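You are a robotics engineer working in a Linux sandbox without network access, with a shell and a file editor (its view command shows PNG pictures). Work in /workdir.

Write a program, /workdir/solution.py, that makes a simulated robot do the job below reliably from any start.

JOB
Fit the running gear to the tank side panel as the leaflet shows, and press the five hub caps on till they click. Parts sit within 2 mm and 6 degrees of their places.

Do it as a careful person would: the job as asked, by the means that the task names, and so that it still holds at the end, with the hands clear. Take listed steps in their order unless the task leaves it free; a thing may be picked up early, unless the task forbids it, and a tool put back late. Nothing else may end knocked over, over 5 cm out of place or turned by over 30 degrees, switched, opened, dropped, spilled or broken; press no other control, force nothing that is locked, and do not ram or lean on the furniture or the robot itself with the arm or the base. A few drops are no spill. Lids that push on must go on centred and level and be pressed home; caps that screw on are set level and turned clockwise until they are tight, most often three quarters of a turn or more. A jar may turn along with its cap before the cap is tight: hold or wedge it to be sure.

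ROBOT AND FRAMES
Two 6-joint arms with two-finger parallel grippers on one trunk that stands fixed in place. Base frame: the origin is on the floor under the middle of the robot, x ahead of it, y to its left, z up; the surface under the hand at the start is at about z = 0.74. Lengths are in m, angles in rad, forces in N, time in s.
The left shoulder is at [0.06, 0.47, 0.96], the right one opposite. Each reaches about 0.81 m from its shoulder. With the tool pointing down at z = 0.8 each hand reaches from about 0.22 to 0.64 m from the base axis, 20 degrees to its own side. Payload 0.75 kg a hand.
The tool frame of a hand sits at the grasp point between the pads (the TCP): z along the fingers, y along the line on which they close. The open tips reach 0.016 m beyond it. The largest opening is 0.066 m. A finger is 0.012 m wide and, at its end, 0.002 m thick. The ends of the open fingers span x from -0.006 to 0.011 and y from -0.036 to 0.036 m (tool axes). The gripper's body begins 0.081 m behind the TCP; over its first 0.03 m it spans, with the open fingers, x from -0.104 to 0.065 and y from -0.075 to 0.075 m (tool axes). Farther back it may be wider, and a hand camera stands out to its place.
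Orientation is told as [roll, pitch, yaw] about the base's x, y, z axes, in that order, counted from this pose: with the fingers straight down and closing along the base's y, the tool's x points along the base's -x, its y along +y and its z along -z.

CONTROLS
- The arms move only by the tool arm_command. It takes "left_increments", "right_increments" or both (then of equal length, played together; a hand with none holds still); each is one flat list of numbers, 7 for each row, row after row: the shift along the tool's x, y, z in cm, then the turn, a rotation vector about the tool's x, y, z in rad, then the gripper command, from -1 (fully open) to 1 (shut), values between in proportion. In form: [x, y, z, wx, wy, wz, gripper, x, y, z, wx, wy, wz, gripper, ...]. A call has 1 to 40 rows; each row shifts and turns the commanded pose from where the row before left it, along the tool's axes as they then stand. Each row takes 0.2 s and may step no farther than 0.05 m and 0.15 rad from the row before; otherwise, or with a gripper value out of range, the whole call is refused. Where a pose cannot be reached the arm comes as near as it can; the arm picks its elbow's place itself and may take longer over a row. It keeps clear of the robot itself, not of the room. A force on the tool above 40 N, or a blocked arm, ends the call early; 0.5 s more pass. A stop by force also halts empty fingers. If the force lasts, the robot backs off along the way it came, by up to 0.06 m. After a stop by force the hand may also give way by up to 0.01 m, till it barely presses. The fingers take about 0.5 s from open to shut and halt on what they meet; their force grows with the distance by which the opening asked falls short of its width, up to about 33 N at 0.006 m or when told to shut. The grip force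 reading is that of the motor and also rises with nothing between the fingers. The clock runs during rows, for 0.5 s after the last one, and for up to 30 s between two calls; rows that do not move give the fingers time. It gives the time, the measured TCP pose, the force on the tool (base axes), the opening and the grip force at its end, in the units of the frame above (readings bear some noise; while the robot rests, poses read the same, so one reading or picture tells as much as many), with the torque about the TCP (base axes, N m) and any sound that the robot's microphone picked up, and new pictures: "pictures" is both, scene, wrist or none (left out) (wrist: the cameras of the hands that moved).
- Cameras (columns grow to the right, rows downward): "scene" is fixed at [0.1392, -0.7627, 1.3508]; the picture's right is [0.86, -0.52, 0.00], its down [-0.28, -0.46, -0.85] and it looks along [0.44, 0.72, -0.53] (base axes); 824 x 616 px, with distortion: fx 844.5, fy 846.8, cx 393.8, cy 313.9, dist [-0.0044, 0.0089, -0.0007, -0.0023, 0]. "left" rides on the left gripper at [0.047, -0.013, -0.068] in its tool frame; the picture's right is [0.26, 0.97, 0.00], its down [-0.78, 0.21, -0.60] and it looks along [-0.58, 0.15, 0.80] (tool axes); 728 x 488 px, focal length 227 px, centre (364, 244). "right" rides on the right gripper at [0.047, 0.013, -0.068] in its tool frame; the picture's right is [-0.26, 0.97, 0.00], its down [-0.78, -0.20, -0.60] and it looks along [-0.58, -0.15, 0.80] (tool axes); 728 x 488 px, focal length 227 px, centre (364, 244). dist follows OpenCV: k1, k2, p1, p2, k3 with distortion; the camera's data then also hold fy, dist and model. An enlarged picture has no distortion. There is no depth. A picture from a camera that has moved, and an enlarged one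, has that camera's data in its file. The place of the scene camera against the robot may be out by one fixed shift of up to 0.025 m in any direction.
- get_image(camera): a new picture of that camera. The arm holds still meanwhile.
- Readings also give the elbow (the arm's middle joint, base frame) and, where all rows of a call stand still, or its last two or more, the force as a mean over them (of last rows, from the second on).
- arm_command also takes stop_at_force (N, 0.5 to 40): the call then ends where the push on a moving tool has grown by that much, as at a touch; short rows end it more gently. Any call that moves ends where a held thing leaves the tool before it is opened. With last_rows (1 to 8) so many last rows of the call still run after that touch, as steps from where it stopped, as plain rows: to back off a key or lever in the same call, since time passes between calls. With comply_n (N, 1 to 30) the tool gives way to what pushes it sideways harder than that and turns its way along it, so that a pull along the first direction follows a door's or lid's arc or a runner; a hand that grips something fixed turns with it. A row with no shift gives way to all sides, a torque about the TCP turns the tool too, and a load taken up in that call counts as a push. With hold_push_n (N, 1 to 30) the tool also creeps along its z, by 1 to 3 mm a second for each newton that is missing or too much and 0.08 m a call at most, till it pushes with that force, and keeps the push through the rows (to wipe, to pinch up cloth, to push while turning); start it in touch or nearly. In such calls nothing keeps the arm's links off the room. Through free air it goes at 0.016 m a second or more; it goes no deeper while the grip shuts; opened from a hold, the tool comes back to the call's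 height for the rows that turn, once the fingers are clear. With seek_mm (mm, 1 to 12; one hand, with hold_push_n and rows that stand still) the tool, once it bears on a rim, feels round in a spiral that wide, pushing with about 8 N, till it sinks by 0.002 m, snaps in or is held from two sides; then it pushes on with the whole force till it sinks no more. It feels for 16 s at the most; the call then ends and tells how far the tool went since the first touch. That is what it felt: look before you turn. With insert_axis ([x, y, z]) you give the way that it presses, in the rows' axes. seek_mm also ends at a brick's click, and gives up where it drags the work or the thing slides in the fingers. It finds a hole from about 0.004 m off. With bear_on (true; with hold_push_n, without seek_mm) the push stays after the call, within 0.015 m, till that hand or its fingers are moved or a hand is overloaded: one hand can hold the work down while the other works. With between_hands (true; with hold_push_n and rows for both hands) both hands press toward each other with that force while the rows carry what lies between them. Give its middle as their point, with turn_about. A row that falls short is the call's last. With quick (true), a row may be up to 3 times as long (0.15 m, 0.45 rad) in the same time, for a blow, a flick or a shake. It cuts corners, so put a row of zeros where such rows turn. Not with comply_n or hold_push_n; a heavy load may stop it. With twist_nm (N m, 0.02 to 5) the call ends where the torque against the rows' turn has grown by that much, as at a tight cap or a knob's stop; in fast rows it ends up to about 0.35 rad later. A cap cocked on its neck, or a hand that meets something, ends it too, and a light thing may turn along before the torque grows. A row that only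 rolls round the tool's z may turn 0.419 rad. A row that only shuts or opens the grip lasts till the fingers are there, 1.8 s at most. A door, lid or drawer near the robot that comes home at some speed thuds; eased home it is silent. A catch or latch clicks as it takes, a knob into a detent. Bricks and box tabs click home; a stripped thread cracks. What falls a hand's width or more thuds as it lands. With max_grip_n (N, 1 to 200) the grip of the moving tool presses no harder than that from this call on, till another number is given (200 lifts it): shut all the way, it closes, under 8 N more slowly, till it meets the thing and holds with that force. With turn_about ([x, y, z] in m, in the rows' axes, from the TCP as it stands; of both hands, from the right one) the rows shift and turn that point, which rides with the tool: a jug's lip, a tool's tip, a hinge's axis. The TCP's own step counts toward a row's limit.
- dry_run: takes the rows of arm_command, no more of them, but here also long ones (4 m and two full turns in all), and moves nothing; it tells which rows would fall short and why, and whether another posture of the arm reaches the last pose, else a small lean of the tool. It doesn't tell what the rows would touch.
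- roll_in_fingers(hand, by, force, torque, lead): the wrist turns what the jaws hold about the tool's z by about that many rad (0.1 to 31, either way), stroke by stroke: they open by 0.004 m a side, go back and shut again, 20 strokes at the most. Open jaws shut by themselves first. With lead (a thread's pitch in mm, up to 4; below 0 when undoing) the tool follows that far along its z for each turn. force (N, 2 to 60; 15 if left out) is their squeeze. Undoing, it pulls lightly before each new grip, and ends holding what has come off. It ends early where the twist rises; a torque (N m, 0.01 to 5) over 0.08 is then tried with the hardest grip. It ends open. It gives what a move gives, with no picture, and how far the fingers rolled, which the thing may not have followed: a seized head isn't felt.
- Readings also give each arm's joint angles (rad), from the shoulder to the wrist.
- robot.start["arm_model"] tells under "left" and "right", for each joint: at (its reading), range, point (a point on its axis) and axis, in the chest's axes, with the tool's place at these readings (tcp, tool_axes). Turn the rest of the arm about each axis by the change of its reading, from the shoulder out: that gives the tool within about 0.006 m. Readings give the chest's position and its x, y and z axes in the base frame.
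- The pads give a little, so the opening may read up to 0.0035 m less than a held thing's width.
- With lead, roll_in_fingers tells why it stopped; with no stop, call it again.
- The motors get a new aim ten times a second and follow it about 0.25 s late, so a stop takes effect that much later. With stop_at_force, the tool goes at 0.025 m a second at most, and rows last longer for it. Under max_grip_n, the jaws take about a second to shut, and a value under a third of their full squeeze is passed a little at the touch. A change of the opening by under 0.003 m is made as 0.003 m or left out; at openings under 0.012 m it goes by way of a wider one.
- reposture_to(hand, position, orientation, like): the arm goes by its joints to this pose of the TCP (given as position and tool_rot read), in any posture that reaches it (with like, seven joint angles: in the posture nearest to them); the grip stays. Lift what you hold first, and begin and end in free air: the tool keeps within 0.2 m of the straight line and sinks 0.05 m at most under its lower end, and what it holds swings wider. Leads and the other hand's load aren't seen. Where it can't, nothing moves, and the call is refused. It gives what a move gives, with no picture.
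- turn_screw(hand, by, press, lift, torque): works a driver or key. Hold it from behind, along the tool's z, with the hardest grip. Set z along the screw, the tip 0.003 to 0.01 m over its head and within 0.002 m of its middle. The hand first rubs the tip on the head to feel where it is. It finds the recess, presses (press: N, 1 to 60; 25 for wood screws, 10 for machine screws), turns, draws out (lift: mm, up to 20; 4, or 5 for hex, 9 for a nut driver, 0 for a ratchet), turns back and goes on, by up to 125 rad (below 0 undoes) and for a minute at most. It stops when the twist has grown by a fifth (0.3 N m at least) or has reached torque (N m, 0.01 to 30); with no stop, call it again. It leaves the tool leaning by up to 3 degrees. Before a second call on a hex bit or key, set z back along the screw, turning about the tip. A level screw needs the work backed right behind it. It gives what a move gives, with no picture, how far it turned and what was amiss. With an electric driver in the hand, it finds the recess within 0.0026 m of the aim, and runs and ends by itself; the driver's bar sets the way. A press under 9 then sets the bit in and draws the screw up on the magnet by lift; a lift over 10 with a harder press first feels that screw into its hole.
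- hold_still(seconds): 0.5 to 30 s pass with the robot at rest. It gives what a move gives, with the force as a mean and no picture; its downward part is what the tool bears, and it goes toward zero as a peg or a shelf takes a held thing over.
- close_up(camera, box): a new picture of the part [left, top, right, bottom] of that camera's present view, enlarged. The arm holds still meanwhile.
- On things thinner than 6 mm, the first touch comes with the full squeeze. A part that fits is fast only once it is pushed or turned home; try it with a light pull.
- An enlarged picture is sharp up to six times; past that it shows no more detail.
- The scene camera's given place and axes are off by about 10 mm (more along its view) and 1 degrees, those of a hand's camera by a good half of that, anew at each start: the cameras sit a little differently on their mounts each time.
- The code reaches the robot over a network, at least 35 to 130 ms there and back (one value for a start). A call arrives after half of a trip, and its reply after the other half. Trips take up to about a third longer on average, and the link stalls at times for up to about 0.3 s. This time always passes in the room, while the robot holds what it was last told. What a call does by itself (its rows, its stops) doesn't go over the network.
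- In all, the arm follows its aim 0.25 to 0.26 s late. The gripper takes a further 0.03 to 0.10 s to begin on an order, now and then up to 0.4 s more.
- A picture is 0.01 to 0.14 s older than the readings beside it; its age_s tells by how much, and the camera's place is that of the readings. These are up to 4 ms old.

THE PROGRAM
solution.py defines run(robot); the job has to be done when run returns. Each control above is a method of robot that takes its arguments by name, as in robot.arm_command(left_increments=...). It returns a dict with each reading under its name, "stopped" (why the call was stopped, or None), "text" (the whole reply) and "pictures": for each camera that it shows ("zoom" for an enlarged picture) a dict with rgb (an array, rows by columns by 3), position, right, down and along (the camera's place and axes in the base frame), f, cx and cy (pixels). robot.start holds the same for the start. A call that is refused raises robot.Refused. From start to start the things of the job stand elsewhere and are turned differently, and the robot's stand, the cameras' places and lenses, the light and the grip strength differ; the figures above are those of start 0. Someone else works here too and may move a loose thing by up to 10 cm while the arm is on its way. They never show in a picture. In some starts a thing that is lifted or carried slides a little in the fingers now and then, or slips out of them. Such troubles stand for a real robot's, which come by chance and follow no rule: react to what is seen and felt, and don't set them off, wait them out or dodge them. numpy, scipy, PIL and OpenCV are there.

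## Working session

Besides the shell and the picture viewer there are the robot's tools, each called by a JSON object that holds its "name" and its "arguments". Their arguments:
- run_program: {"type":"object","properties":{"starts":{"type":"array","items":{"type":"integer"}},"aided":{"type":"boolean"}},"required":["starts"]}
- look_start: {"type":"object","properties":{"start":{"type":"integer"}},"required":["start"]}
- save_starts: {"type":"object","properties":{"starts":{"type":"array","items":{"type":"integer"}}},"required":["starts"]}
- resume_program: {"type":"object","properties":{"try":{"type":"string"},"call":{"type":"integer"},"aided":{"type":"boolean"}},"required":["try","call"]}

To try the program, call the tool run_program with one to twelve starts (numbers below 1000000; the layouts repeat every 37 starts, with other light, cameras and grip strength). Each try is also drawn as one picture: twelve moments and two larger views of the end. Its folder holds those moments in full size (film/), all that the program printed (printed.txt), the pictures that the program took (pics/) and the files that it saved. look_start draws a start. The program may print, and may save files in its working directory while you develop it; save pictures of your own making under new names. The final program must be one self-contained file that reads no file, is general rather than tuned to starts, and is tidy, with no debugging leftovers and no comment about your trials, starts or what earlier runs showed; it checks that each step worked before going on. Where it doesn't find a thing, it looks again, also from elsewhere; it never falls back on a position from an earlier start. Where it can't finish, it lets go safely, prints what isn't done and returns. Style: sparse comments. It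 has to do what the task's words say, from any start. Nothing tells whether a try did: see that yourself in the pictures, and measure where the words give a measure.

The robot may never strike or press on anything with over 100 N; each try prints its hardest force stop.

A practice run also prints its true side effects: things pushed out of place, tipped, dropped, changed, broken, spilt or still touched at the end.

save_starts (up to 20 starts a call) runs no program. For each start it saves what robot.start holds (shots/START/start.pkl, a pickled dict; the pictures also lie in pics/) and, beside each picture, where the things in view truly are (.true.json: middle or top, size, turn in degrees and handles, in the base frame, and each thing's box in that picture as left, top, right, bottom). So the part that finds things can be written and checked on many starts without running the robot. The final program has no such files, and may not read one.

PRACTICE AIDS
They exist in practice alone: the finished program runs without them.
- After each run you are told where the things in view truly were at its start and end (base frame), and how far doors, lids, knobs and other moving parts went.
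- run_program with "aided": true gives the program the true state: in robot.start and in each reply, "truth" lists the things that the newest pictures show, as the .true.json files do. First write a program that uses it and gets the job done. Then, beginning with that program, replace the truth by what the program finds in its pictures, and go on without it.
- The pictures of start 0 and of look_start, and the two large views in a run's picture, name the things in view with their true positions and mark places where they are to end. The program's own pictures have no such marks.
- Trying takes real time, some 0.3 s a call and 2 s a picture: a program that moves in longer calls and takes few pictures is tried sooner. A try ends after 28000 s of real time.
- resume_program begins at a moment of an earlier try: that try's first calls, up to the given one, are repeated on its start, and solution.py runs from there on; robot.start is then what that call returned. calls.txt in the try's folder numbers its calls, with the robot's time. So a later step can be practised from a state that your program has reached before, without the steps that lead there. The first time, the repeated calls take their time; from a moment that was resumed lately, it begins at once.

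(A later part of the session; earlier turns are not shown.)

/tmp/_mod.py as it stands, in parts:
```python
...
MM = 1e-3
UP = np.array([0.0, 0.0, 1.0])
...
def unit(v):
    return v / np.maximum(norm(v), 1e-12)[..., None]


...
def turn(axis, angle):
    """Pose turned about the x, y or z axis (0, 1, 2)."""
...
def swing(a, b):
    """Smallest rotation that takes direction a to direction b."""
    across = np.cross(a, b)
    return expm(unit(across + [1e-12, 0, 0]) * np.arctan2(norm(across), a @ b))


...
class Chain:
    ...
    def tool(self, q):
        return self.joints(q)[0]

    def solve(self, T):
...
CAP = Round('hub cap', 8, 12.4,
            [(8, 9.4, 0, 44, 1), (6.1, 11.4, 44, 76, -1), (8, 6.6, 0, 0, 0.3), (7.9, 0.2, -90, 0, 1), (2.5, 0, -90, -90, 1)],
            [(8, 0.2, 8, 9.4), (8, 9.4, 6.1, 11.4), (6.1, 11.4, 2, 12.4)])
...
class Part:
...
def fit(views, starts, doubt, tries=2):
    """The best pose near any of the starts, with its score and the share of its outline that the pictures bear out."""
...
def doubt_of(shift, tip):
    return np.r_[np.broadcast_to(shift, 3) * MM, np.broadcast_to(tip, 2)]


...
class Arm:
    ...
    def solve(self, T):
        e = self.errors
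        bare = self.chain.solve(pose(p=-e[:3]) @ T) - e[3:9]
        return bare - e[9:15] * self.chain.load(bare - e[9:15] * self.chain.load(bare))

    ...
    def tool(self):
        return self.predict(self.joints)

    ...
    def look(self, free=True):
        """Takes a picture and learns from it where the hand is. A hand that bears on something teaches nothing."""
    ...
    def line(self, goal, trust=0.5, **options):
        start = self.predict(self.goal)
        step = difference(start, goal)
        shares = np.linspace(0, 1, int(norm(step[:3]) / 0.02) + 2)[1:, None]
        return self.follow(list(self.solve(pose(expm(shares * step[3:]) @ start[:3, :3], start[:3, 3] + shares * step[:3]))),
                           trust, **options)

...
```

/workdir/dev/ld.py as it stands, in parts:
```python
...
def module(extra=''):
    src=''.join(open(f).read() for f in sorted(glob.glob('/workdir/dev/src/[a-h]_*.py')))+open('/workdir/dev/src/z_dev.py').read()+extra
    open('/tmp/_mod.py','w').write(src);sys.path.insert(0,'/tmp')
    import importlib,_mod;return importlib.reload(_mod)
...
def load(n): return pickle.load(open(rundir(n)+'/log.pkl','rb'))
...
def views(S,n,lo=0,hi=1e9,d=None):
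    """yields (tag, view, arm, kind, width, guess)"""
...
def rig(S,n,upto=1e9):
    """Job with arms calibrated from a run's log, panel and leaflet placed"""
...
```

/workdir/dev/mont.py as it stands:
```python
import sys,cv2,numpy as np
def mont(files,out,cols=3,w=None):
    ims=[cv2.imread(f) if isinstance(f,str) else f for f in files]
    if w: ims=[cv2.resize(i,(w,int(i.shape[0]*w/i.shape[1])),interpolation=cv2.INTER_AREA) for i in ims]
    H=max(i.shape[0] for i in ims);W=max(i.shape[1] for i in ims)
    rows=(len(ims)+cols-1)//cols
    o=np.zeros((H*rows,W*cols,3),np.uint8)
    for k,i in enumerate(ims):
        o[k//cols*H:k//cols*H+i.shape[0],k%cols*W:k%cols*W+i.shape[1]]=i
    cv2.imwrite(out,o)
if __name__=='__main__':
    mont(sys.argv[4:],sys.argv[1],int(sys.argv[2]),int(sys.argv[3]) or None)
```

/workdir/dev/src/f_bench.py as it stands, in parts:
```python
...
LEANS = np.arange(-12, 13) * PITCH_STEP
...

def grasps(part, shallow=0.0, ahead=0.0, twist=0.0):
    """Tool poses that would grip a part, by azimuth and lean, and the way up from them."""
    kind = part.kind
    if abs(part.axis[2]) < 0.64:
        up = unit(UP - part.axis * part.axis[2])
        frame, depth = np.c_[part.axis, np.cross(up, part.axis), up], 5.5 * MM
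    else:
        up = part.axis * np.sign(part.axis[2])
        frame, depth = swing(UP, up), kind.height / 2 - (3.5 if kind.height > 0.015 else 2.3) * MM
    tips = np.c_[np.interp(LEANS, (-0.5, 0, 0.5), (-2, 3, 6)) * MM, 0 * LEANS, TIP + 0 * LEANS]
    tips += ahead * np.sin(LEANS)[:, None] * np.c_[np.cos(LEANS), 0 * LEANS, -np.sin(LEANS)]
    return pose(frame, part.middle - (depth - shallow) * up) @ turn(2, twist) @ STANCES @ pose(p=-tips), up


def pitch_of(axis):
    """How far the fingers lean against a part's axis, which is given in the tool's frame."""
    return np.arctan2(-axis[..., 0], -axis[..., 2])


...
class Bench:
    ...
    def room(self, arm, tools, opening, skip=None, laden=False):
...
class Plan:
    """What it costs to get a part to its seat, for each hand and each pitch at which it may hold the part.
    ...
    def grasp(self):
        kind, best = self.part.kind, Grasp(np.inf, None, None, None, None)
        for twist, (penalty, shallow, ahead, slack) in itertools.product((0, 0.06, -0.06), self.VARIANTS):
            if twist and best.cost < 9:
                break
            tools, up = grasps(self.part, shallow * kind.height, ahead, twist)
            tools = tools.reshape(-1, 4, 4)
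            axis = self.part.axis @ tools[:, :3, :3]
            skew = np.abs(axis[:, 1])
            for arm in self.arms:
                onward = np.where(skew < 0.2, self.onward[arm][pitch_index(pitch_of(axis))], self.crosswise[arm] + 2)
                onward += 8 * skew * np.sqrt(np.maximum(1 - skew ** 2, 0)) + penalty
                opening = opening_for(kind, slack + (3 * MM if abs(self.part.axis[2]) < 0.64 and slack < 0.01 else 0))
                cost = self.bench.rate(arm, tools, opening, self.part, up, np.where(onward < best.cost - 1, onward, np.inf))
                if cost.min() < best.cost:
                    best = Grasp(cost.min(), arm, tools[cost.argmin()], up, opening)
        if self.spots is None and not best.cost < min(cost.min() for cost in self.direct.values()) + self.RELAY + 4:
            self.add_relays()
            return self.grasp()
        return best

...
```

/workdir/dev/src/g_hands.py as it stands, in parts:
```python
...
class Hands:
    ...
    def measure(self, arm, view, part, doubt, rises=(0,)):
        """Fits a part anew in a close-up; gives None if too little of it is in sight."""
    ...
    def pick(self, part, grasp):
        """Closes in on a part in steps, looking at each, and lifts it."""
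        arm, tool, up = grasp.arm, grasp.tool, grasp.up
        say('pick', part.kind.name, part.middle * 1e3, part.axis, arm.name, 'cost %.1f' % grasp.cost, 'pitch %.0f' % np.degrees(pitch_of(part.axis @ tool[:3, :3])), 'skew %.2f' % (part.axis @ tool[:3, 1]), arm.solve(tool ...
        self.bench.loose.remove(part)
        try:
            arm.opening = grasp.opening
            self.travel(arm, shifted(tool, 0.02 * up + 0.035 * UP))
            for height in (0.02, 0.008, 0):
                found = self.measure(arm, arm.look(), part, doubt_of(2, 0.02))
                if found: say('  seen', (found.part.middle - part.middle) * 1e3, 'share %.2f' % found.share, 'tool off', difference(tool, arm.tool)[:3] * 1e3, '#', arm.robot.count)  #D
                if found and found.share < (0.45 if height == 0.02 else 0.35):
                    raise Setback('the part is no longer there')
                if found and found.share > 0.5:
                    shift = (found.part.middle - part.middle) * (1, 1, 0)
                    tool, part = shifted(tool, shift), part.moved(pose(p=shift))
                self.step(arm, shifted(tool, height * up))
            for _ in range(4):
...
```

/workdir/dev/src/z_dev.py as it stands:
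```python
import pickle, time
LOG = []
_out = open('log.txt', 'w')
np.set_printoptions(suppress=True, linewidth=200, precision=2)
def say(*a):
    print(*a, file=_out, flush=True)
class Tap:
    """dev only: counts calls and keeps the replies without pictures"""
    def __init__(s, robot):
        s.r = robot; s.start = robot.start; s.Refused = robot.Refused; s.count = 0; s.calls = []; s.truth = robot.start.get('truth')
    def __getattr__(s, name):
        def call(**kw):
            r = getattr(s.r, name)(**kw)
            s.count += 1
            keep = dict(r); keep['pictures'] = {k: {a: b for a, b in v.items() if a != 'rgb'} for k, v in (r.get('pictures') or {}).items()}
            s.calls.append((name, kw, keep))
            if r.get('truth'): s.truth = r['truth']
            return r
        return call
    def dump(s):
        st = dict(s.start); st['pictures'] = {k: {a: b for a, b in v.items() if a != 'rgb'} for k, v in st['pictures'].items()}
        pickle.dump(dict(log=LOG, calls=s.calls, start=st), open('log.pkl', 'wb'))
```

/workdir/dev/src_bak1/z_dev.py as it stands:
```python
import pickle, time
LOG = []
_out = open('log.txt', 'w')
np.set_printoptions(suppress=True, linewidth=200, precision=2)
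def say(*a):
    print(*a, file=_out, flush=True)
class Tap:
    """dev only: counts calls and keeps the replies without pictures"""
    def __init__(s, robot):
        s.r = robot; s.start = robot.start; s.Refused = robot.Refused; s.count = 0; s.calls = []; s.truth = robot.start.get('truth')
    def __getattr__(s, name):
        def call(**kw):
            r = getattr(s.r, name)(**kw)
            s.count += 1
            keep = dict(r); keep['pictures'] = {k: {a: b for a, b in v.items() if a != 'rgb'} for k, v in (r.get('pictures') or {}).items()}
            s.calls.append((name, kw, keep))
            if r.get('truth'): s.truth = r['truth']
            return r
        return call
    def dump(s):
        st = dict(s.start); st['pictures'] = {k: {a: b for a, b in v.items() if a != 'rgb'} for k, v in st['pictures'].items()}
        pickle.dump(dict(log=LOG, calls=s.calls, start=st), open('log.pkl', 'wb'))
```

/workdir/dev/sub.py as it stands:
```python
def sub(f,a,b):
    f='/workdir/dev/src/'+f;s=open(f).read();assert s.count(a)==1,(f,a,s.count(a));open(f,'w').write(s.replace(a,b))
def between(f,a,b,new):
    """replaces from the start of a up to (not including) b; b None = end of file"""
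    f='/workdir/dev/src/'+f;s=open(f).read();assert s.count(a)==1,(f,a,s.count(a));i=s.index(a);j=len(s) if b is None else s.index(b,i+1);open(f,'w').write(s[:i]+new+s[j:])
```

View /workdir/runs/030_start116/film.png

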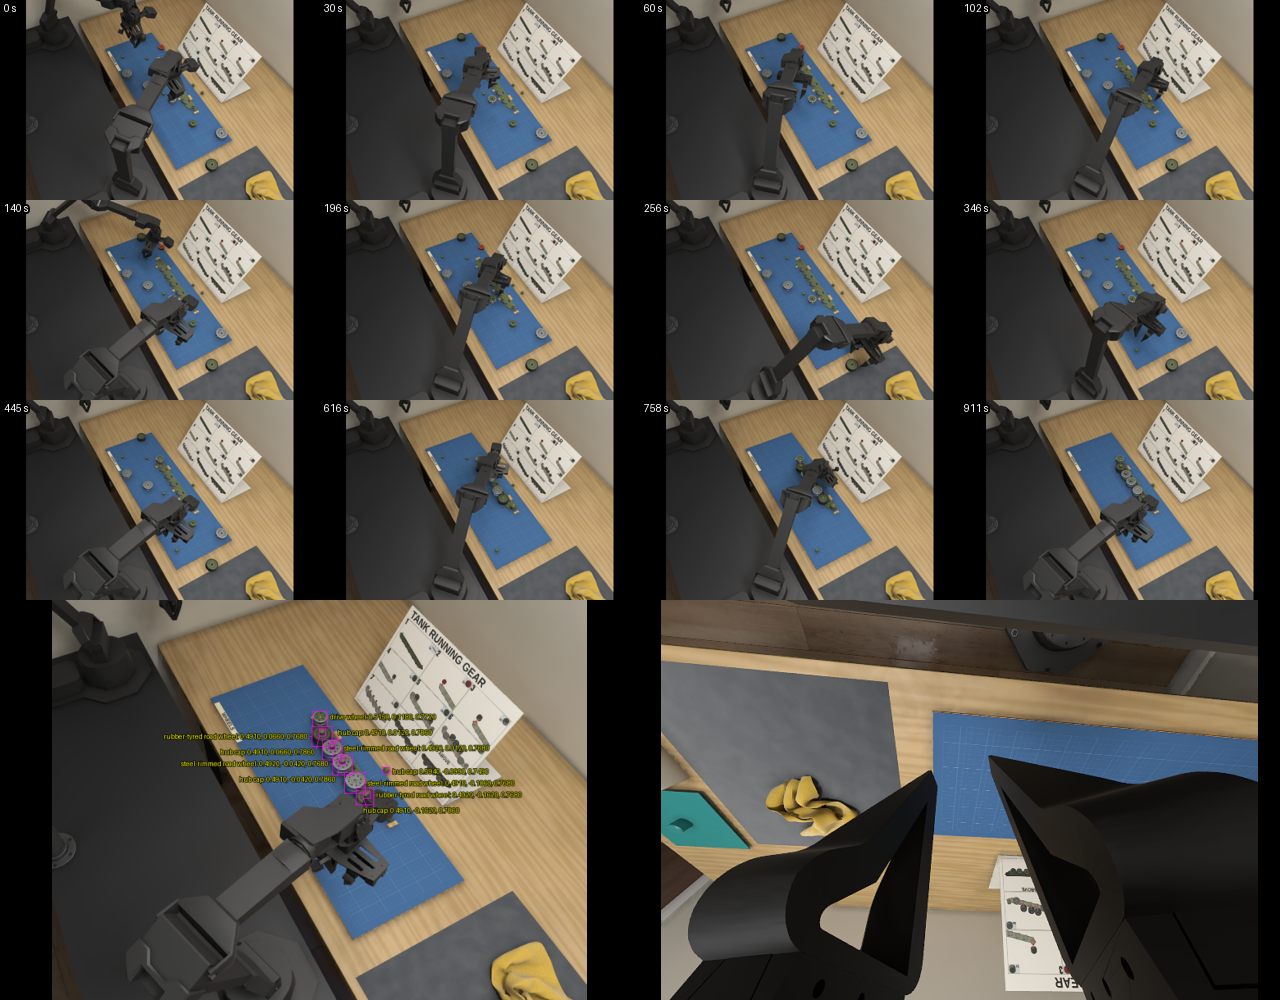

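```bash
cd /workdir/dev; sed -n 294,302p ../runs/030_start116/log.txt | cut -c1-200; tail -22 ../runs/030_start116/log.txt | cut -c1-200; cat sh.py; cat ld.py; sed -n 148,210p src/e_arm.py
```

```text
  heard snap # 542
  SEATED hub cap [0.02 0.07 0.47] tilt 0.3 0.93 # 546
pick hub cap [159.24 -49.91   0.89] [0.59 0.02 0.81] right cost 12.0 pitch 54 skew 0.00 [0.55 1.27 0.67 0.25 0.82 0.  ] # 546
  seen [ 0.09  0.76 -1.77] share 0.30 tool off [13.89 -1.49 48.79] # 549
SETBACK the part is no longer there [ 0.16 -0.05  0.  ]
    hub ca (0, 180, 40, 90) 0.340 0.80 tilt 39
examined hub cap [159.77 -48.63   1.45] [0.62 0.13 0.78] 0.80 # 558
pick hub cap [-107.   -327.23    6.38] [-0.21 -0.98 -0.  ] right cost 9.6 pitch 45 skew -0.00 [-0.2   0.67  2.29  1.33  0.8   0.27] # 558
  seen [ 0.58  0.18 -0.13] share 0.84 tool off [-3.52 -1.42 55.47] # 561
  grip [-1.73 -1.16 -1.42]
  grip [ 0.11 -0.41 -1.26]
  kept 0.039 0.17
  load [ 3.22 -0.35 11.46] [-0.27  0.72] share 0.84  w 14.9 at [-103.36   29.42   58.4 ] tilt 1.2 # 610
mount hub cap [  56.7  -112.09   31.  ] cost 2.1 0 [ 0.64  1.04  0.96 -0.05  1.16 -0.04]
  load [ 3.25 -0.34 11.4 ] [-0.13  0.84] share 0.81  w 14.9 at [  59.65 -114.62   56.35] tilt 0.5 # 613
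  over [ 3.19 -2.35 19.35]
  load [ 3.3  -0.33 11.24] [-0.3   0.95] share 0.73  w 14.9 at [  57.51 -113.08   46.07] tilt 0.5 # 616
  over [ 1.06 -0.82  9.07]
  load [ 3.32 -0.32 11.23] [-0.21  0.94] share 0.70  w 14.9 at [  56.55 -112.43   42.34] tilt 0.2 # 619
  over [ 0.09 -0.17  5.34]
  load [ 3.33 -0.32 11.2 ] [-0.28  0.97] share 0.71  w 14.9 at [  57.05 -111.67   32.41] tilt 0.2 # 622
  in [ 0.59  0.6  -4.59]
  press 14 # 622
  heard snap # 623
  SEATED hub cap [0.01 0.37 0.5 ] tilt 0.1 0.81 # 627
  SEATED hub cap [0.19 0.08 0.32] tilt 0.6 0.49 # 631
  SEATED hub cap [0.13 0.17 0.52] tilt 1.1 0.67 # 632
  SEATED hub cap [0.81 0.6  0.46] tilt 0.5 0.93 # 635
  SEATED hub cap [ 0.34  0.05 -0.03] tilt 0.4 0.89 # 639
  SEATED hub cap [0.08 0.38 0.33] tilt 0.2 0.76 # 642
calls 643 time 911.2 cpu 236
# sh.py run k1 k2 ... : montage of the pictures of those calls with the logged fits
from ld import *
S=module()
n=sys.argv[1];ks=[int(a) for a in sys.argv[2:]];ims=[]
KN={k.name:k for k in(S.COVER,S.DRIVE,S.IDLER,S.RUBBER,S.STEEL,S.CAP,S.AXLE,S.DRIVE_PIN,S.IDLER_PIN)}
d=load(n)
for k in ks:
    V=views(S,n,k,k,d)[1]
    if not V: print('no picture',k);continue
    P=[S.Part(KN[e[2]],e[3],e[4]) for e in d['log'] if e[0]=='load' and e[-1]==k]
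    im=draw(S,V[0],P);cv2.putText(im,str(k),(8,28),0,.9,(0,255,255),2);ims.append(im)
mont(ims,'/tmp/m.png',min(len(ims),4 if len(ims)>6 else 3 if len(ims)!=4 else 2),480 if len(ims)>6 else 600)
import os,sys,pickle,glob,json,numpy as np,cv2
os.chdir('/tmp');sys.path.insert(0,'/workdir/dev')
def module(extra=''):
    src=''.join(open(f).read() for f in sorted(glob.glob('/workdir/dev/src/[a-h]_*.py')))+open('/workdir/dev/src/z_dev.py').read()+extra
    open('/tmp/_mod.py','w').write(src);sys.path.insert(0,'/tmp')
    import importlib,_mod;return importlib.reload(_mod)
def rundir(n): return sorted(glob.glob('/workdir/runs/%s*'%n))[0]
def load(n): return pickle.load(open(rundir(n)+'/log.pkl','rb'))
from mont import mont
def views(S,n,lo=0,hi=1e9,d=None):
    """yields (tag, view, arm, kind, width, guess)"""
    d=d or load(n);r=rundir(n);tag=None;out=[]
    F=sorted([f for f in glob.glob(r+'/pics/*.png') if '/000_' not in f],key=lambda f:int(os.path.basename(f).split('_')[0]))
    F=dict(zip([i+1 for i,c in enumerate(d['calls']) if c[2]['pictures']],F))
    for e in d['log']:
        if e[0]=='tag': tag=e[1:]
        if e[0] in('look','zoom'):
            k=e[-1];cam=e[1] if e[0]=='look' else 'zoom'
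            pic=dict(d['calls'][k-1][2]['pictures'][cam])
            if not lo<=k<=hi: continue
            f=[F[k]]
            pic['rgb']=cv2.imread(f[0])[...,::-1].copy()
            white=None
            if e[0]=='zoom':
                j=max(x[-1] for x in d['log'] if x[0]=='look' and x[-1]<k);q=dict(pic);q['rgb']=cv2.imread(F[j])[...,::-1].copy();white=S.View(q,np.eye(4)).white
            v=S.View(pic,e[4] if e[0]=='look' else e[2],white);v.fixed=e[5] if e[0]=='look' else e[3]
            v.tag=tag;v.arm=e[1];v.kind=e[0];v.width=e[-2];v.guess=e[3] if e[0]=='look' else None;v.k=k
            out.append(v)
    return d,out
def draw(S,v,parts,im=None,gain=True):
    if im is None: im=np.clip(v.rgb[...,::-1].astype(float)**.75*4.3,0,255).astype(np.uint8).copy()
    for p in parts:
        uv,n,w=S.traced(v,p.kind,p.foot[None],p.axis[None])
        for q in uv[0][w[0]>0]: cv2.circle(im,tuple((q*16).astype(int)),18,(255,0,255),-1,cv2.LINE_AA,4)
    return im
RUNS=['011_start37','011_start42']+['012_start%d'%s for s in (38,49,51,61,68,69)]
def rig(S,n,upto=1e9):
    """Job with arms calibrated from a run's log, panel and leaflet placed"""
    import re
    d=load(n)
    class R: start=d['start']
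    job=S.Job(R());L=open(rundir(n)+'/log.txt').read()
    boards=[np.array([float(x) for x in m.split()]) for m in re.findall(r'^board \[(.*?)\]',L,re.M)]
    for arm in job.hands.arms:
        arm.move_origin(np.r_[boards[0],0])
        for e in d['log']:
            if e[0]=='look' and e[1]==arm.name and e[5] and 22<e[-1]<upto and all(np.abs(q-e[2]).max()>.1 for q,_ in arm.fixes): arm.fixes.append((e[2],e[4]))
        for _ in range(3): arm.calibrate()
    m=re.findall(r'^leaflet \S+ \[(.*?)\] (\S+)',L,re.M)[-1]
    job.bench.leaflet=S.shifted(S.turn(2,np.radians(float(m[1]))),np.array([float(x) for x in m[0].split()])*1e-3),S.LEAFLET_HALF+.015
    m=re.findall(r'^panel \[(.*?)\]',L,re.M)[0]
    job.bench.place_panel(S.pose(p=np.array([float(x) for x in m.split()])*1e-3))
    KN={k.name:k for k in(S.COVER,S.DRIVE,S.IDLER,S.RUBBER,S.STEEL,S.CAP)};V=lambda s:np.array([float(x) for x in s.split()])
    for k,mid,ax,sh in re.findall(r'^examined (.*?) \[(.*?)\] \[(.*?)\] (\S+)',L.split('\npick')[0],re.M):
        if float(sh)>.6: a=S.unit(V(ax));job.bench.loose.append(S.at_rest(S.Part(KN[k],V(mid)*1e-3-a*KN[k].height/2,a)))
    return job,d
    def restart(self, command, synced):
        self.command, self.goal, self.synced = command, self.joints, synced
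        self.way, self.bias, self.trust = np.zeros(6), np.zeros(6), 0.0

    def send(self, commands, stride=0.04, rest=1, **options):
        """Plays joint commands as rows; tells whether all of them ran."""
        poses = [self.chain.tool(self.command)]
        for a, b in zip([self.command] + commands, commands):
            probe = self.chain.tool(np.linspace(a, b, 9))
            steps = difference(probe[:-1], probe[1:])
            count = 8 * max(norm(steps[:, :3]).max() / stride, norm(steps[:, 3:]).max() / 0.12, np.abs(b - a).max() / 1.6)
            poses += list(self.chain.tool(np.linspace(a, b, int(count) + 2)[1:]))
        poses += poses[-1:] * rest
        grip = float(np.clip(1 - 2 * self.opening / OPENING, -1, 1))
        steps = np.linalg.inv(poses[:-1]) @ np.array(poses[1:])
        rows = np.c_[100 * steps[:, :3, 3], logm(steps[:, :3, :3]), np.full(len(steps), grip)]
        for first in range(0, len(rows), 40):
            self.note(self.robot.arm_command(**{self.name + '_increments': rows[first:first + 40].ravel().tolist()}, **options))
            if self.reply.get('heard'): say('  heard', self.reply['heard'], '#', self.robot.count)  #D
            if self.reply['stopped'] or 'out of reach' in self.reply['text']:
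                say('STOPPED', self.name, self.reply['stopped'], [l for l in self.reply['text'].split('\n') if 'out of reach' in l], '#', self.robot.count)  #D
                self.restart(self.reading, False)
                return False
        self.command = ([self.command] + commands)[-1]
        return True

    def follow(self, path, trust=1.0, **options):
        """Moves through joint targets. Each command leads its joint by the play, so that the joint does not trail.

        The trust tells how much of the error that is left afterwards is made up for in the next move.
        """
        error = self.trust * (self.joints - self.goal)
        self.bias, self.goal, self.trust = np.clip(self.bias - error, -0.04, 0.04), self.goal + error, trust
        commands = []
        for q in path:
            moving = np.abs(q - self.goal) > self.STILL
            way = np.where(moving, np.sign(q - self.goal), self.way)
            if np.abs(q - self.goal).max() > 0.02 and np.any(way != self.way):
                commands.append(self.goal + self.lead(self.goal, way))
            self.goal, self.way = q, way
            commands.append(q + self.lead(q, way))
        was = self.reading  #D
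        done = self.send(commands, **options)
        LOG.append(('move', self.name, was, self.command.copy(), self.way.copy(), self.reading.copy(), self.goal.copy(), self.chain.load(self.goal), done))  #D
        return done

    def line(self, goal, trust=0.5, **options):
        start = self.predict(self.goal)
        step = difference(start, goal)
        shares = np.linspace(0, 1, int(norm(step[:3]) / 0.02) + 2)[1:, None]
        return self.follow(list(self.solve(pose(expm(shares * step[3:]) @ start[:3, :3], start[:3, 3] + shares * step[:3]))),
                           trust, **options)

    def grip(self, opening, **options):
        self.opening = min(opening, OPENING)
        self.send([], rest=3, **options)

    def lead(self, q, way):
        load = self.chain.load(q)
        return self.bias + way * self.PLAY + np.where(way * load < 0, way * self.DRAG * np.abs(load), 0)
```

```bash
cd /workdir/dev; python3 sh.py 030_start116 93 99 548 549 555 558
```

```text
(no output)
```

View /tmp/m.png

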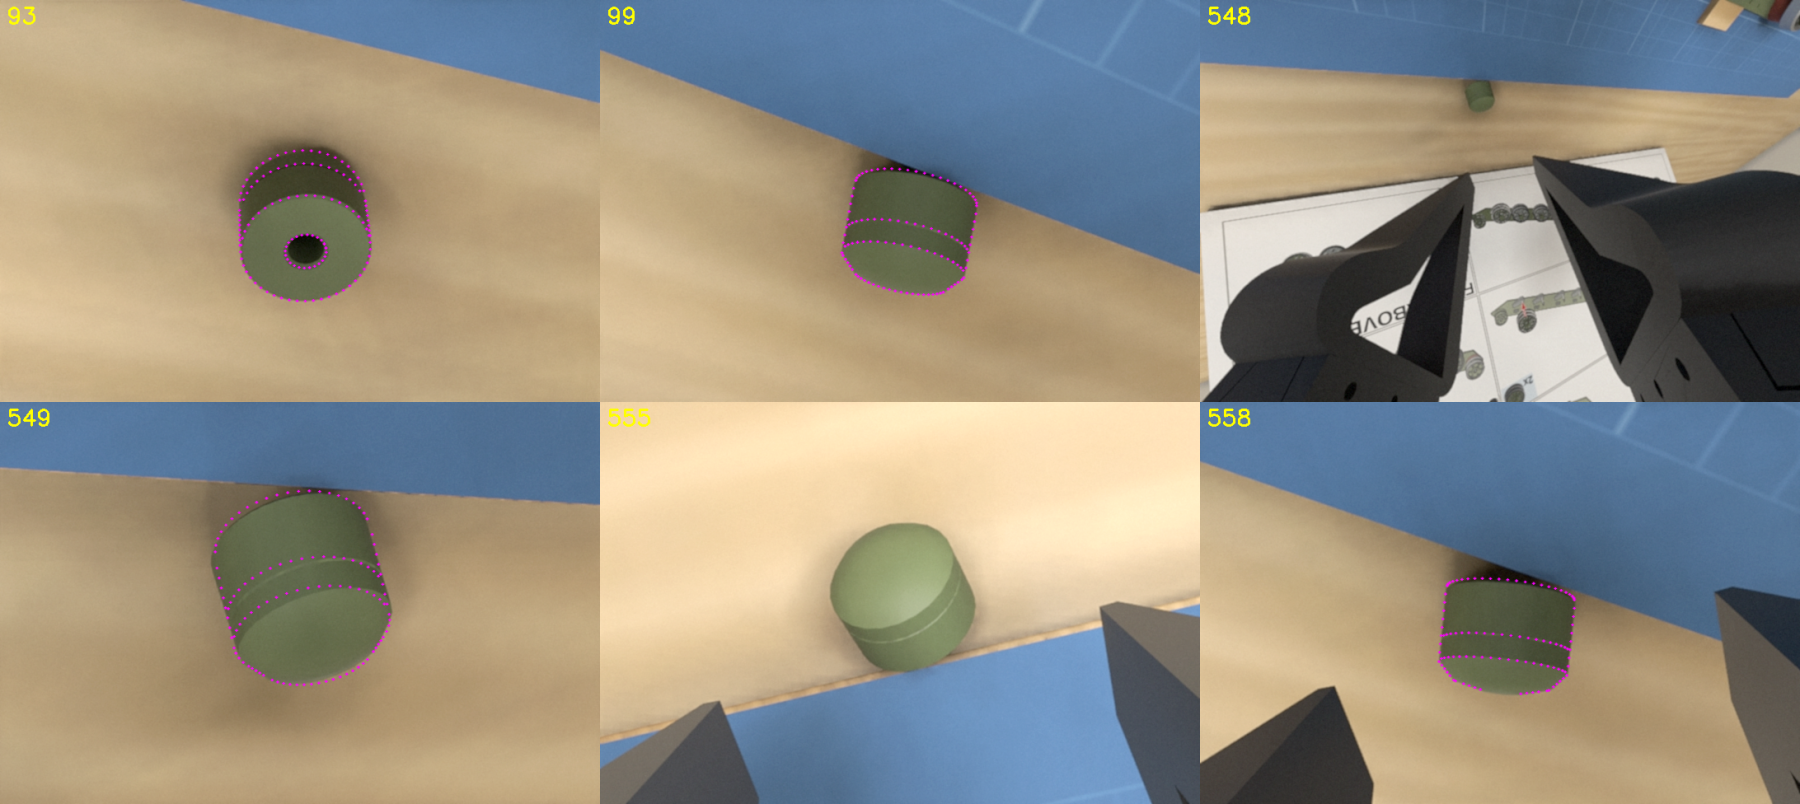

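```bash
cd /workdir/dev; cat > t52.py <<'E'
from ld import *
S=module()
n='030_start116';d=load(n)
V=views(S,n,549,549,d)[1][0]
a=S.unit(np.array([.59,.02,.81]));p=S.Part(S.CAP,np.array([159.24,-49.91,.89])*1e-3-a*.0062,a)
for tip in (.02,.06,.1,.2):
    f=S.fit([V],[p],S.doubt_of(2,tip));print(tip,f.part.middle*1e3,f.part.axis,f.score,f.share)
print([ (e[0],e[5],e[4][:3,3]*1e3,e[3][:3,3]*1e3) for e in d['log'] if e[0]=='look' and 546<=e[-1]<=558])
E
python3 t52.py; cat sub.py
```

```text
0.02 [159.36 -49.14  -0.9 ] [0.59 0.03 0.81] 0.12546713960459085 0.3050641269814835
0.06 [159.15 -49.21  -0.46] [0.62 0.12 0.78] 0.19953597551873337 0.7565438605083539
0.1 [159.13 -49.2   -0.45] [0.62 0.13 0.78] 0.20428852346146176 0.758742334602299
0.2 [159.08 -49.24  -0.35] [0.62 0.13 0.78] 0.20746411094579192 0.7764596232723053
[('look', True, array([113.83, -87.58, 112.39]), array([112.9 , -87.19, 113.39])), ('look', True, array([143.63, -71.77, 197.66]), array([143.08, -70.96, 197.5 ])), ('look', True, array([146.45, -63.96, 143.37]), array([146.97, -64.12, 143.02])), ('look', True, array([ 74.46, -96.68, 104.68]), array([ 76.89, -96.7 , 106.72]))]
def sub(f,a,b):
    f='/workdir/dev/src/'+f;s=open(f).read();assert s.count(a)==1,(f,a,s.count(a));open(f,'w').write(s.replace(a,b))
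def between(f,a,b,new):
    """replaces from the start of a up to (not including) b; b None = end of file"""
    f='/workdir/dev/src/'+f;s=open(f).read();assert s.count(a)==1,(f,a,s.count(a));i=s.index(a);j=len(s) if b is None else s.index(b,i+1);open(f,'w').write(s[:i]+new+s[j:])
```

```bash
cd /workdir/dev; python3 - <<'E'
from sub import *
sub('g_hands.py',"found = self.measure(arm, arm.look(), part, doubt_of(2, 0.02))","found = self.measure(arm, arm.look(), part, doubt_of(2, 0.1 if part.tilt else 0.02))")
between('f_bench.py','def grasps(','    tips = np.c_[np.interp(LEANS, (-0.5',
'''def grasps(part, shallow=0.0, ahead=0.0, twist=0.0, plumb=False):
    """Tool poses that would grip a part, by azimuth and lean, and the way up from them.

    They are reckoned from the part's face or side, or else from the plumb line.
    """
    kind = part.kind
    if plumb:
        up, frame, depth = UP, turn(2, np.arctan2(part.axis[1], part.axis[0]))[:3, :3], 4.5 * MM
    elif abs(part.axis[2]) < 0.64:
        up = unit(UP - part.axis * part.axis[2])
        frame, depth = np.c_[part.axis, np.cross(up, part.axis), up], 5.5 * MM
    else:
        up = part.axis * np.sign(part.axis[2])
        frame, depth = swing(UP, up), kind.height / 2 - (3.5 if kind.height > 0.015 else 2.3) * MM
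''')
sub('f_bench.py','''        for twist, (penalty, shallow, ahead, slack) in itertools.product((0, 0.06, -0.06), self.VARIANTS):
            if twist and best.cost < 9:
                break
            tools, up = grasps(self.part, shallow * kind.height, ahead, twist)
''','''        ways = (False, True) if kind is CAP and 0.3 < abs(self.part.axis[2]) < 0.95 else (False,)
        for twist, plumb, (penalty, shallow, ahead, slack) in itertools.product((0, 0.06, -0.06), ways, self.VARIANTS):
            if twist and best.cost < 9:
                break
            tools, up = grasps(self.part, shallow * kind.height, ahead, twist, plumb)
''')
E
cat > t53.py <<'E'
from ld import *
S=module()
job,d=rig(S,'030_start116');b=job.bench
b.loose=[];b.mounted=b.seats[:11]
np.set_printoptions(suppress=True,precision=2)
for mid,ax in (((159.24,-49.91,.89),(.59,.02,.81)),((159.77,-48.63,1.45),(.62,.13,.78)),((159.77,-48.63,1.45),(.62,-.3,.72))):
    a=S.unit(np.array(ax));p=S.Part(S.CAP,np.array(mid)*1e-3-a*.0062,a);b.loose=[p]
    pl=S.Plan(b,job.hands.arms,p,b.seats[11]);g=pl.grasp()
    print(g.cost,g.arm and (g.arm.name,g.up,np.degrees(S.pitch_of(a@g.tool[:3,:3])),(a@g.tool[:3,:3])[1],g.arm.solve(g.tool),g.tool[:3,2],b.room(g.arm,g.tool,g.opening,p)))
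E
python3 t53.py
```

```text
11.884468449213724 ('right', array([0.59, 0.02, 0.81]), np.float64(54.00000000002387), np.float64(9.085478570254635e-13), array([0.57, 1.27, 0.67, 0.17, 0.82, 0.11]), array([ 0.24,  0.35, -0.91]), np.float64(-2.6252793148894265e-05))
12.874298520217117 ('right', array([0., 0., 1.]), np.float64(-61.58201823869676), np.float64(-7.580138281782143e-17), array([ 0.68,  1.3 ,  0.6 , -0.28,  0.9 , -2.55]), array([ 0.37,  0.08, -0.92]), np.float64(0.001973644471872647))
10.776530340667515 ('right', array([ 0.62, -0.3 ,  0.72]), np.float64(54.00000000002522), np.float64(7.853305323130808e-13), array([0.58, 1.27, 0.67, 0.11, 0.81, 0.61]), array([ 0.27,  0.31, -0.91]), np.float64(0.0012671732843294666))
```

```bash
cd /workdir/runs; grep -B9 -A4 "something is in the way" 030_start120/log.txt | cut -c1-180; echo; grep -B12 -A3 "does not come to rest" 030_start121/log.txt | cut -c1-150; echo;  grep -B14 -A3 "does not go on" 030_start121/log.txt | cut -c1-150; echo; grep -B14 -A3 "does not go on" 030_start123/log.txt | cut -c1-150; echo; grep -B8 -A6 "something lies" 030_start126/log.txt | cut -c1-150
```

```text
  in [ 1.28 -0.36 -4.61]
  press 14 # 486
  heard snap # 487
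  SEATED hub cap [0.74 0.15 0.28] tilt 1.0 0.76 # 491
pick hub cap [-13.12  35.6    6.2 ] [0. 0. 1.] left cost 7.1 pitch 36 skew 0.00 [-0.79  1.2   0.85 -0.11  0.48  0.19] # 491
  seen [ 0.2  -0.24 -0.37] share 0.88 tool off [ 0.46  1.01 55.83] # 494
  seen [ 0.18 -0.18 -0.43] share 0.77 tool off [-1.57  2.3  17.8 ] # 497
  seen [ 0.11 -0.05 -0.57] share 0.78 tool off [-0.31 -0.75  7.17] # 500
  grip [ 1.38 -3.57  3.79]
SETBACK something is in the way of the fingers [-0.01  0.04  0.01]
    hub ca (0, 180, 40, 90) 0.307 0.70 tilt 1
    hub ca (20, 65, 135) 0.295 0.68 tilt 4
examined hub cap [-12.96  35.62   5.83] [-0.01 -0.02  1.  ] 0.70 # 512
pick hub cap [-12.96  35.62   6.2 ] [0. 0. 1.] right cost 8.1 pitch 41 skew 0.00 [ 0.93  1.2   0.9  -0.83  0.65  1.3 ] # 512

  load [ 2.98 -0.3  13.64] [18.36  1.25] share 0.74  w 33.2 at [ 77.63 170.31  36.25] tilt 0.6 # 159
  over [-2.59  1.16  2.25]
  load [ 2.98 -0.3  13.65] [18.35  1.28] share 0.76  w 33.2 at [ 78.55 170.55  33.98] tilt 0.5 # 162
  over [-1.66  1.4  -0.02]
  load [ 2.98 -0.3  13.65] [18.37  1.27] share 0.76  w 33.2 at [ 78.86 169.82  33.2 ] tilt 0.4 # 165
  over [-1.35  0.66 -0.8 ]
  load [ 2.97 -0.3  13.66] [18.3   1.26] share 0.74  w 33.2 at [ 82.94 167.41  45.43] tilt 0.7 # 168
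  over [ 2.73 -1.74 11.43]
  load [ 2.97 -0.3  13.66] [18.34  1.28] share 0.75  w 33.2 at [ 81.23 170.75  38.24] tilt 0.2 # 171
  over [1.01 1.6  4.24]
  load [ 2.97 -0.3  13.66] [18.34  1.23] share 0.76  w 33.2 at [ 79.61 171.28  34.03] tilt 0.3 # 174
  over [-0.61  2.13  0.03]
SETBACK the part does not come to rest over its pin None
mount final drive cover [ 80.46 168.98   4.  ] cost 1.4 0.005 [-0.61  1.15  0.85  0.02  0.82 -0.04]
  load [ 2.96 -0.29 13.68] [18.37  1.28] share 0.76  w 33.2 at [ 79.07 167.26  61.63] tilt 0.3 # 179
  over [-1.14 -1.9  27.63]

  seen [ 0.    0.05 -0.07] share 0.93 tool off [-1.79  0.16 18.74] # 339
  seen [ 0.03  0.   -0.08] share 0.93 tool off [-1.28 -0.47  6.78] # 342
  grip [-0.17 -0.46 -0.28]
  kept 0.053 0.39
  load [ 2.49 -0.33 10.42] [-45.68  -0.15] share 0.92  w 51.2 at [144.8   75.02  58.34] tilt 0.8 # 348
mount rubber-tyred wheel [ 56.47 116.68   9.  ] cost 3.1 0.005 [-0.89  1.17  0.99  1.    0.77  1.49]
  load [ 2.46 -0.34 10.39] [-45.66  -0.1 ] share 0.92  w 51.2 at [ 56.08 114.33  59.02] tilt 0.4 # 351
  over [-0.17 -2.54 22.02]
  load [ 2.46 -0.34 10.39] [-45.65  -0.08] share 0.93  w 51.2 at [ 54.52 118.31  45.1 ] tilt 0.4 # 354
  over [-1.72  1.44  8.1 ]
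  load [ 2.45 -0.34 10.4 ] [-45.67  -0.11] share 0.92  w 51.2 at [ 55.45 116.62  42.3 ] tilt 0.3 # 357
  over [-0.8  -0.25  5.3 ]
  load [ 2.44 -0.36 10.24] [-47.81  -0.15] share 0.92  w 51.2 at [ 58.51 113.8   36.37] tilt 1.4 # 360
  in [ 2.26 -3.07 -0.63]
SETBACK the part does not go on its pin None
mount rubber-tyred wheel [ 56.47 116.68   9.  ] cost 3.2 0.005 [-0.9   1.17  1.01  1.07  0.77  1.42]
  load [ 2.44 -0.34 10.2 ] [-48.15  -0.12] share 0.92  w 51.2 at [ 57.22 117.07  57.13] tilt 0.6 # 364
  over [ 0.97  0.2  20.13]

  load [ 3.24  0.12 11.69] [-0.85  0.28] share 0.76  w 14.8 at [  56.52 -112.29   43.02] tilt 0.4 # 733
  over [-0.07 -0.2   6.02]
  load [ 3.29  0.13 11.61] [-0.83  0.3 ] share 0.72  w 14.8 at [  56.43 -112.31   38.02] tilt 0.1 # 736
  over [-0.16 -0.22  1.02]
  load [ 3.28  0.12 11.63] [-0.82  0.32] share 0.77  w 14.8 at [  57.2  -111.71   35.99] tilt 0.3 # 739
  in [ 0.6   0.38 -1.01]
  load [ 3.26  0.12 11.65] [-0.79  0.36] share 0.74  w 14.8 at [  57.21 -111.67   35.89] tilt 0.3 # 742
  in [ 0.62  0.41 -1.11]
  load [ 3.24  0.12 11.69] [-0.78  0.4 ] share 0.72  w 14.8 at [  57.14 -111.53   35.82] tilt 0.7 # 745
  in [ 0.55  0.56 -1.18]
  load [ 3.23  0.12 11.7 ] [-0.74  0.37] share 0.76  w 14.8 at [  57.01 -111.45   35.82] tilt 0.7 # 748
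  in [ 0.42  0.63 -1.18]
  load [ 3.25  0.12 11.67] [-0.71  0.34] share 0.77  w 14.8 at [  56.89 -111.48   35.82] tilt 0.6 # 751
  in [ 0.3   0.6  -1.18]
SETBACK the part does not go on its pin None
mount hub cap [  56.83 -111.91   31.  ] cost 1.7 0 [ 0.64  1.02  0.99 -0.04  1.11 -0.01]
  load [ 3.14  0.09 11.92] [-0.43  0.42] share 0.81  w 14.8 at [  57.23 -111.29   62.26] tilt 0.2 # 755
  over [ 0.64  0.8  25.26]

  grip [ 0.37 -1.13 -1.13]
  kept 0.203 0.50
  load [ 4.01  0.07 14.11] [-134.83   -0.53] share 0.50  w 15.0 at [183.36  37.4   73.51] tilt 178.5 # 124
set down right [-105.   -330.      8.02] [-0.33 -0.94  0.  ] [ 0.64  0.9   1.65 -0.49  1.35 -0.26] # 124
  kept 0.166 0.44
  load [ 4.48 -0.34 12.86] [-133.85   -1.47] share 0.76  w 15.0 at [-102.51 -323.67   66.56] tilt 89.1 # 127
  load [ 4.51 -0.39 12.77] [-133.96   -1.77] share 0.78  w 15.0 at [-102.56 -322.95   20.61] tilt 89.4 # 130
  load [ 4.53 -0.4  12.74] [-133.96   -1.82] share 0.78  w 15.0 at [ -97.52 -321.     18.62] tilt 90.1 # 133
SETBACK something lies where the part was to be set down None
set down right [-105.    -90.      8.85] [-0.78  0.62 -0.06] [0.58 0.97 1.42 0.69 1.18 0.87] # 134
  load [ 4.4  -0.42 12.69] [-133.95   -1.77] share 0.76  w 15.0 at [-103.19  -96.79   61.44] tilt 93.4 # 137
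  load [ 4.41 -0.42 12.66] [-133.97   -1.74] share 0.73  w 15.0 at [-102.71  -96.19   17.15] tilt 93.5 # 140
  load [ 4.41 -0.46 12.69] [-133.96   -1.76] share 0.75  w 15.0 at [-100.81  -94.97    9.08] tilt 93.6 # 143
    hub ca (0, 180, 40, 90) 0.343 0.79 tilt 89
examined hub cap [-102.9   -89.4     8.07] [-0.78  0.63  0.01] 0.79 # 152
```

```bash
cd /workdir/dev; python3 sh.py 030_start126 126 129 132 133; cat t32.py | head -20; python3 t32.py 030_start126 124 135 | cut -c1-260
```

```text
import pickle,sys
d=pickle.load(open('/workdir/runs/%s/log.pkl'%sys.argv[1],'rb'))
full=len(sys.argv)>4
for k in range(int(sys.argv[2]),int(sys.argv[3])+1):
    n,kw,r=d['calls'][k-1]
    if full: print(k,n,kw,'\n',r['text'][:1200]);continue
    a='left' if 'left_increments' in kw else 'right'
    print(k,n,r.get('time_s'),'heard',r.get('heard'),r.get('stopped'),(r.get(a+'_contact_force'),r.get(a+'_finger_force'),len(kw[a+'_increments'])//7) if n=='arm_command' else [l for l in r['text'].split('\n') if 'heard' in l or 'snap' in l])
124 close_up None heard None None []
125 arm_command 322.2 heard None None ([-7.0, -5.3, 1.7], 26.7, 25)
126 get_image None heard None None []
127 close_up None heard None None []
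128 arm_command 326.2 heard None None ([-6.1, -4.5, 7.7], 27.0, 8)
129 get_image None heard None None []
130 close_up None heard None None []
131 arm_command 327.6 heard None None ([-12.1, -9.5, 25.8], 26.9, 2)
132 get_image None heard None None []
133 close_up None heard None None []
134 arm_command 329.7 heard None None ([2.7, 2.1, -4.8], 27.1, 5)
135 arm_command 340.4 heard None None ([-7.7, -4.7, 3.2], 26.5, 26)
```

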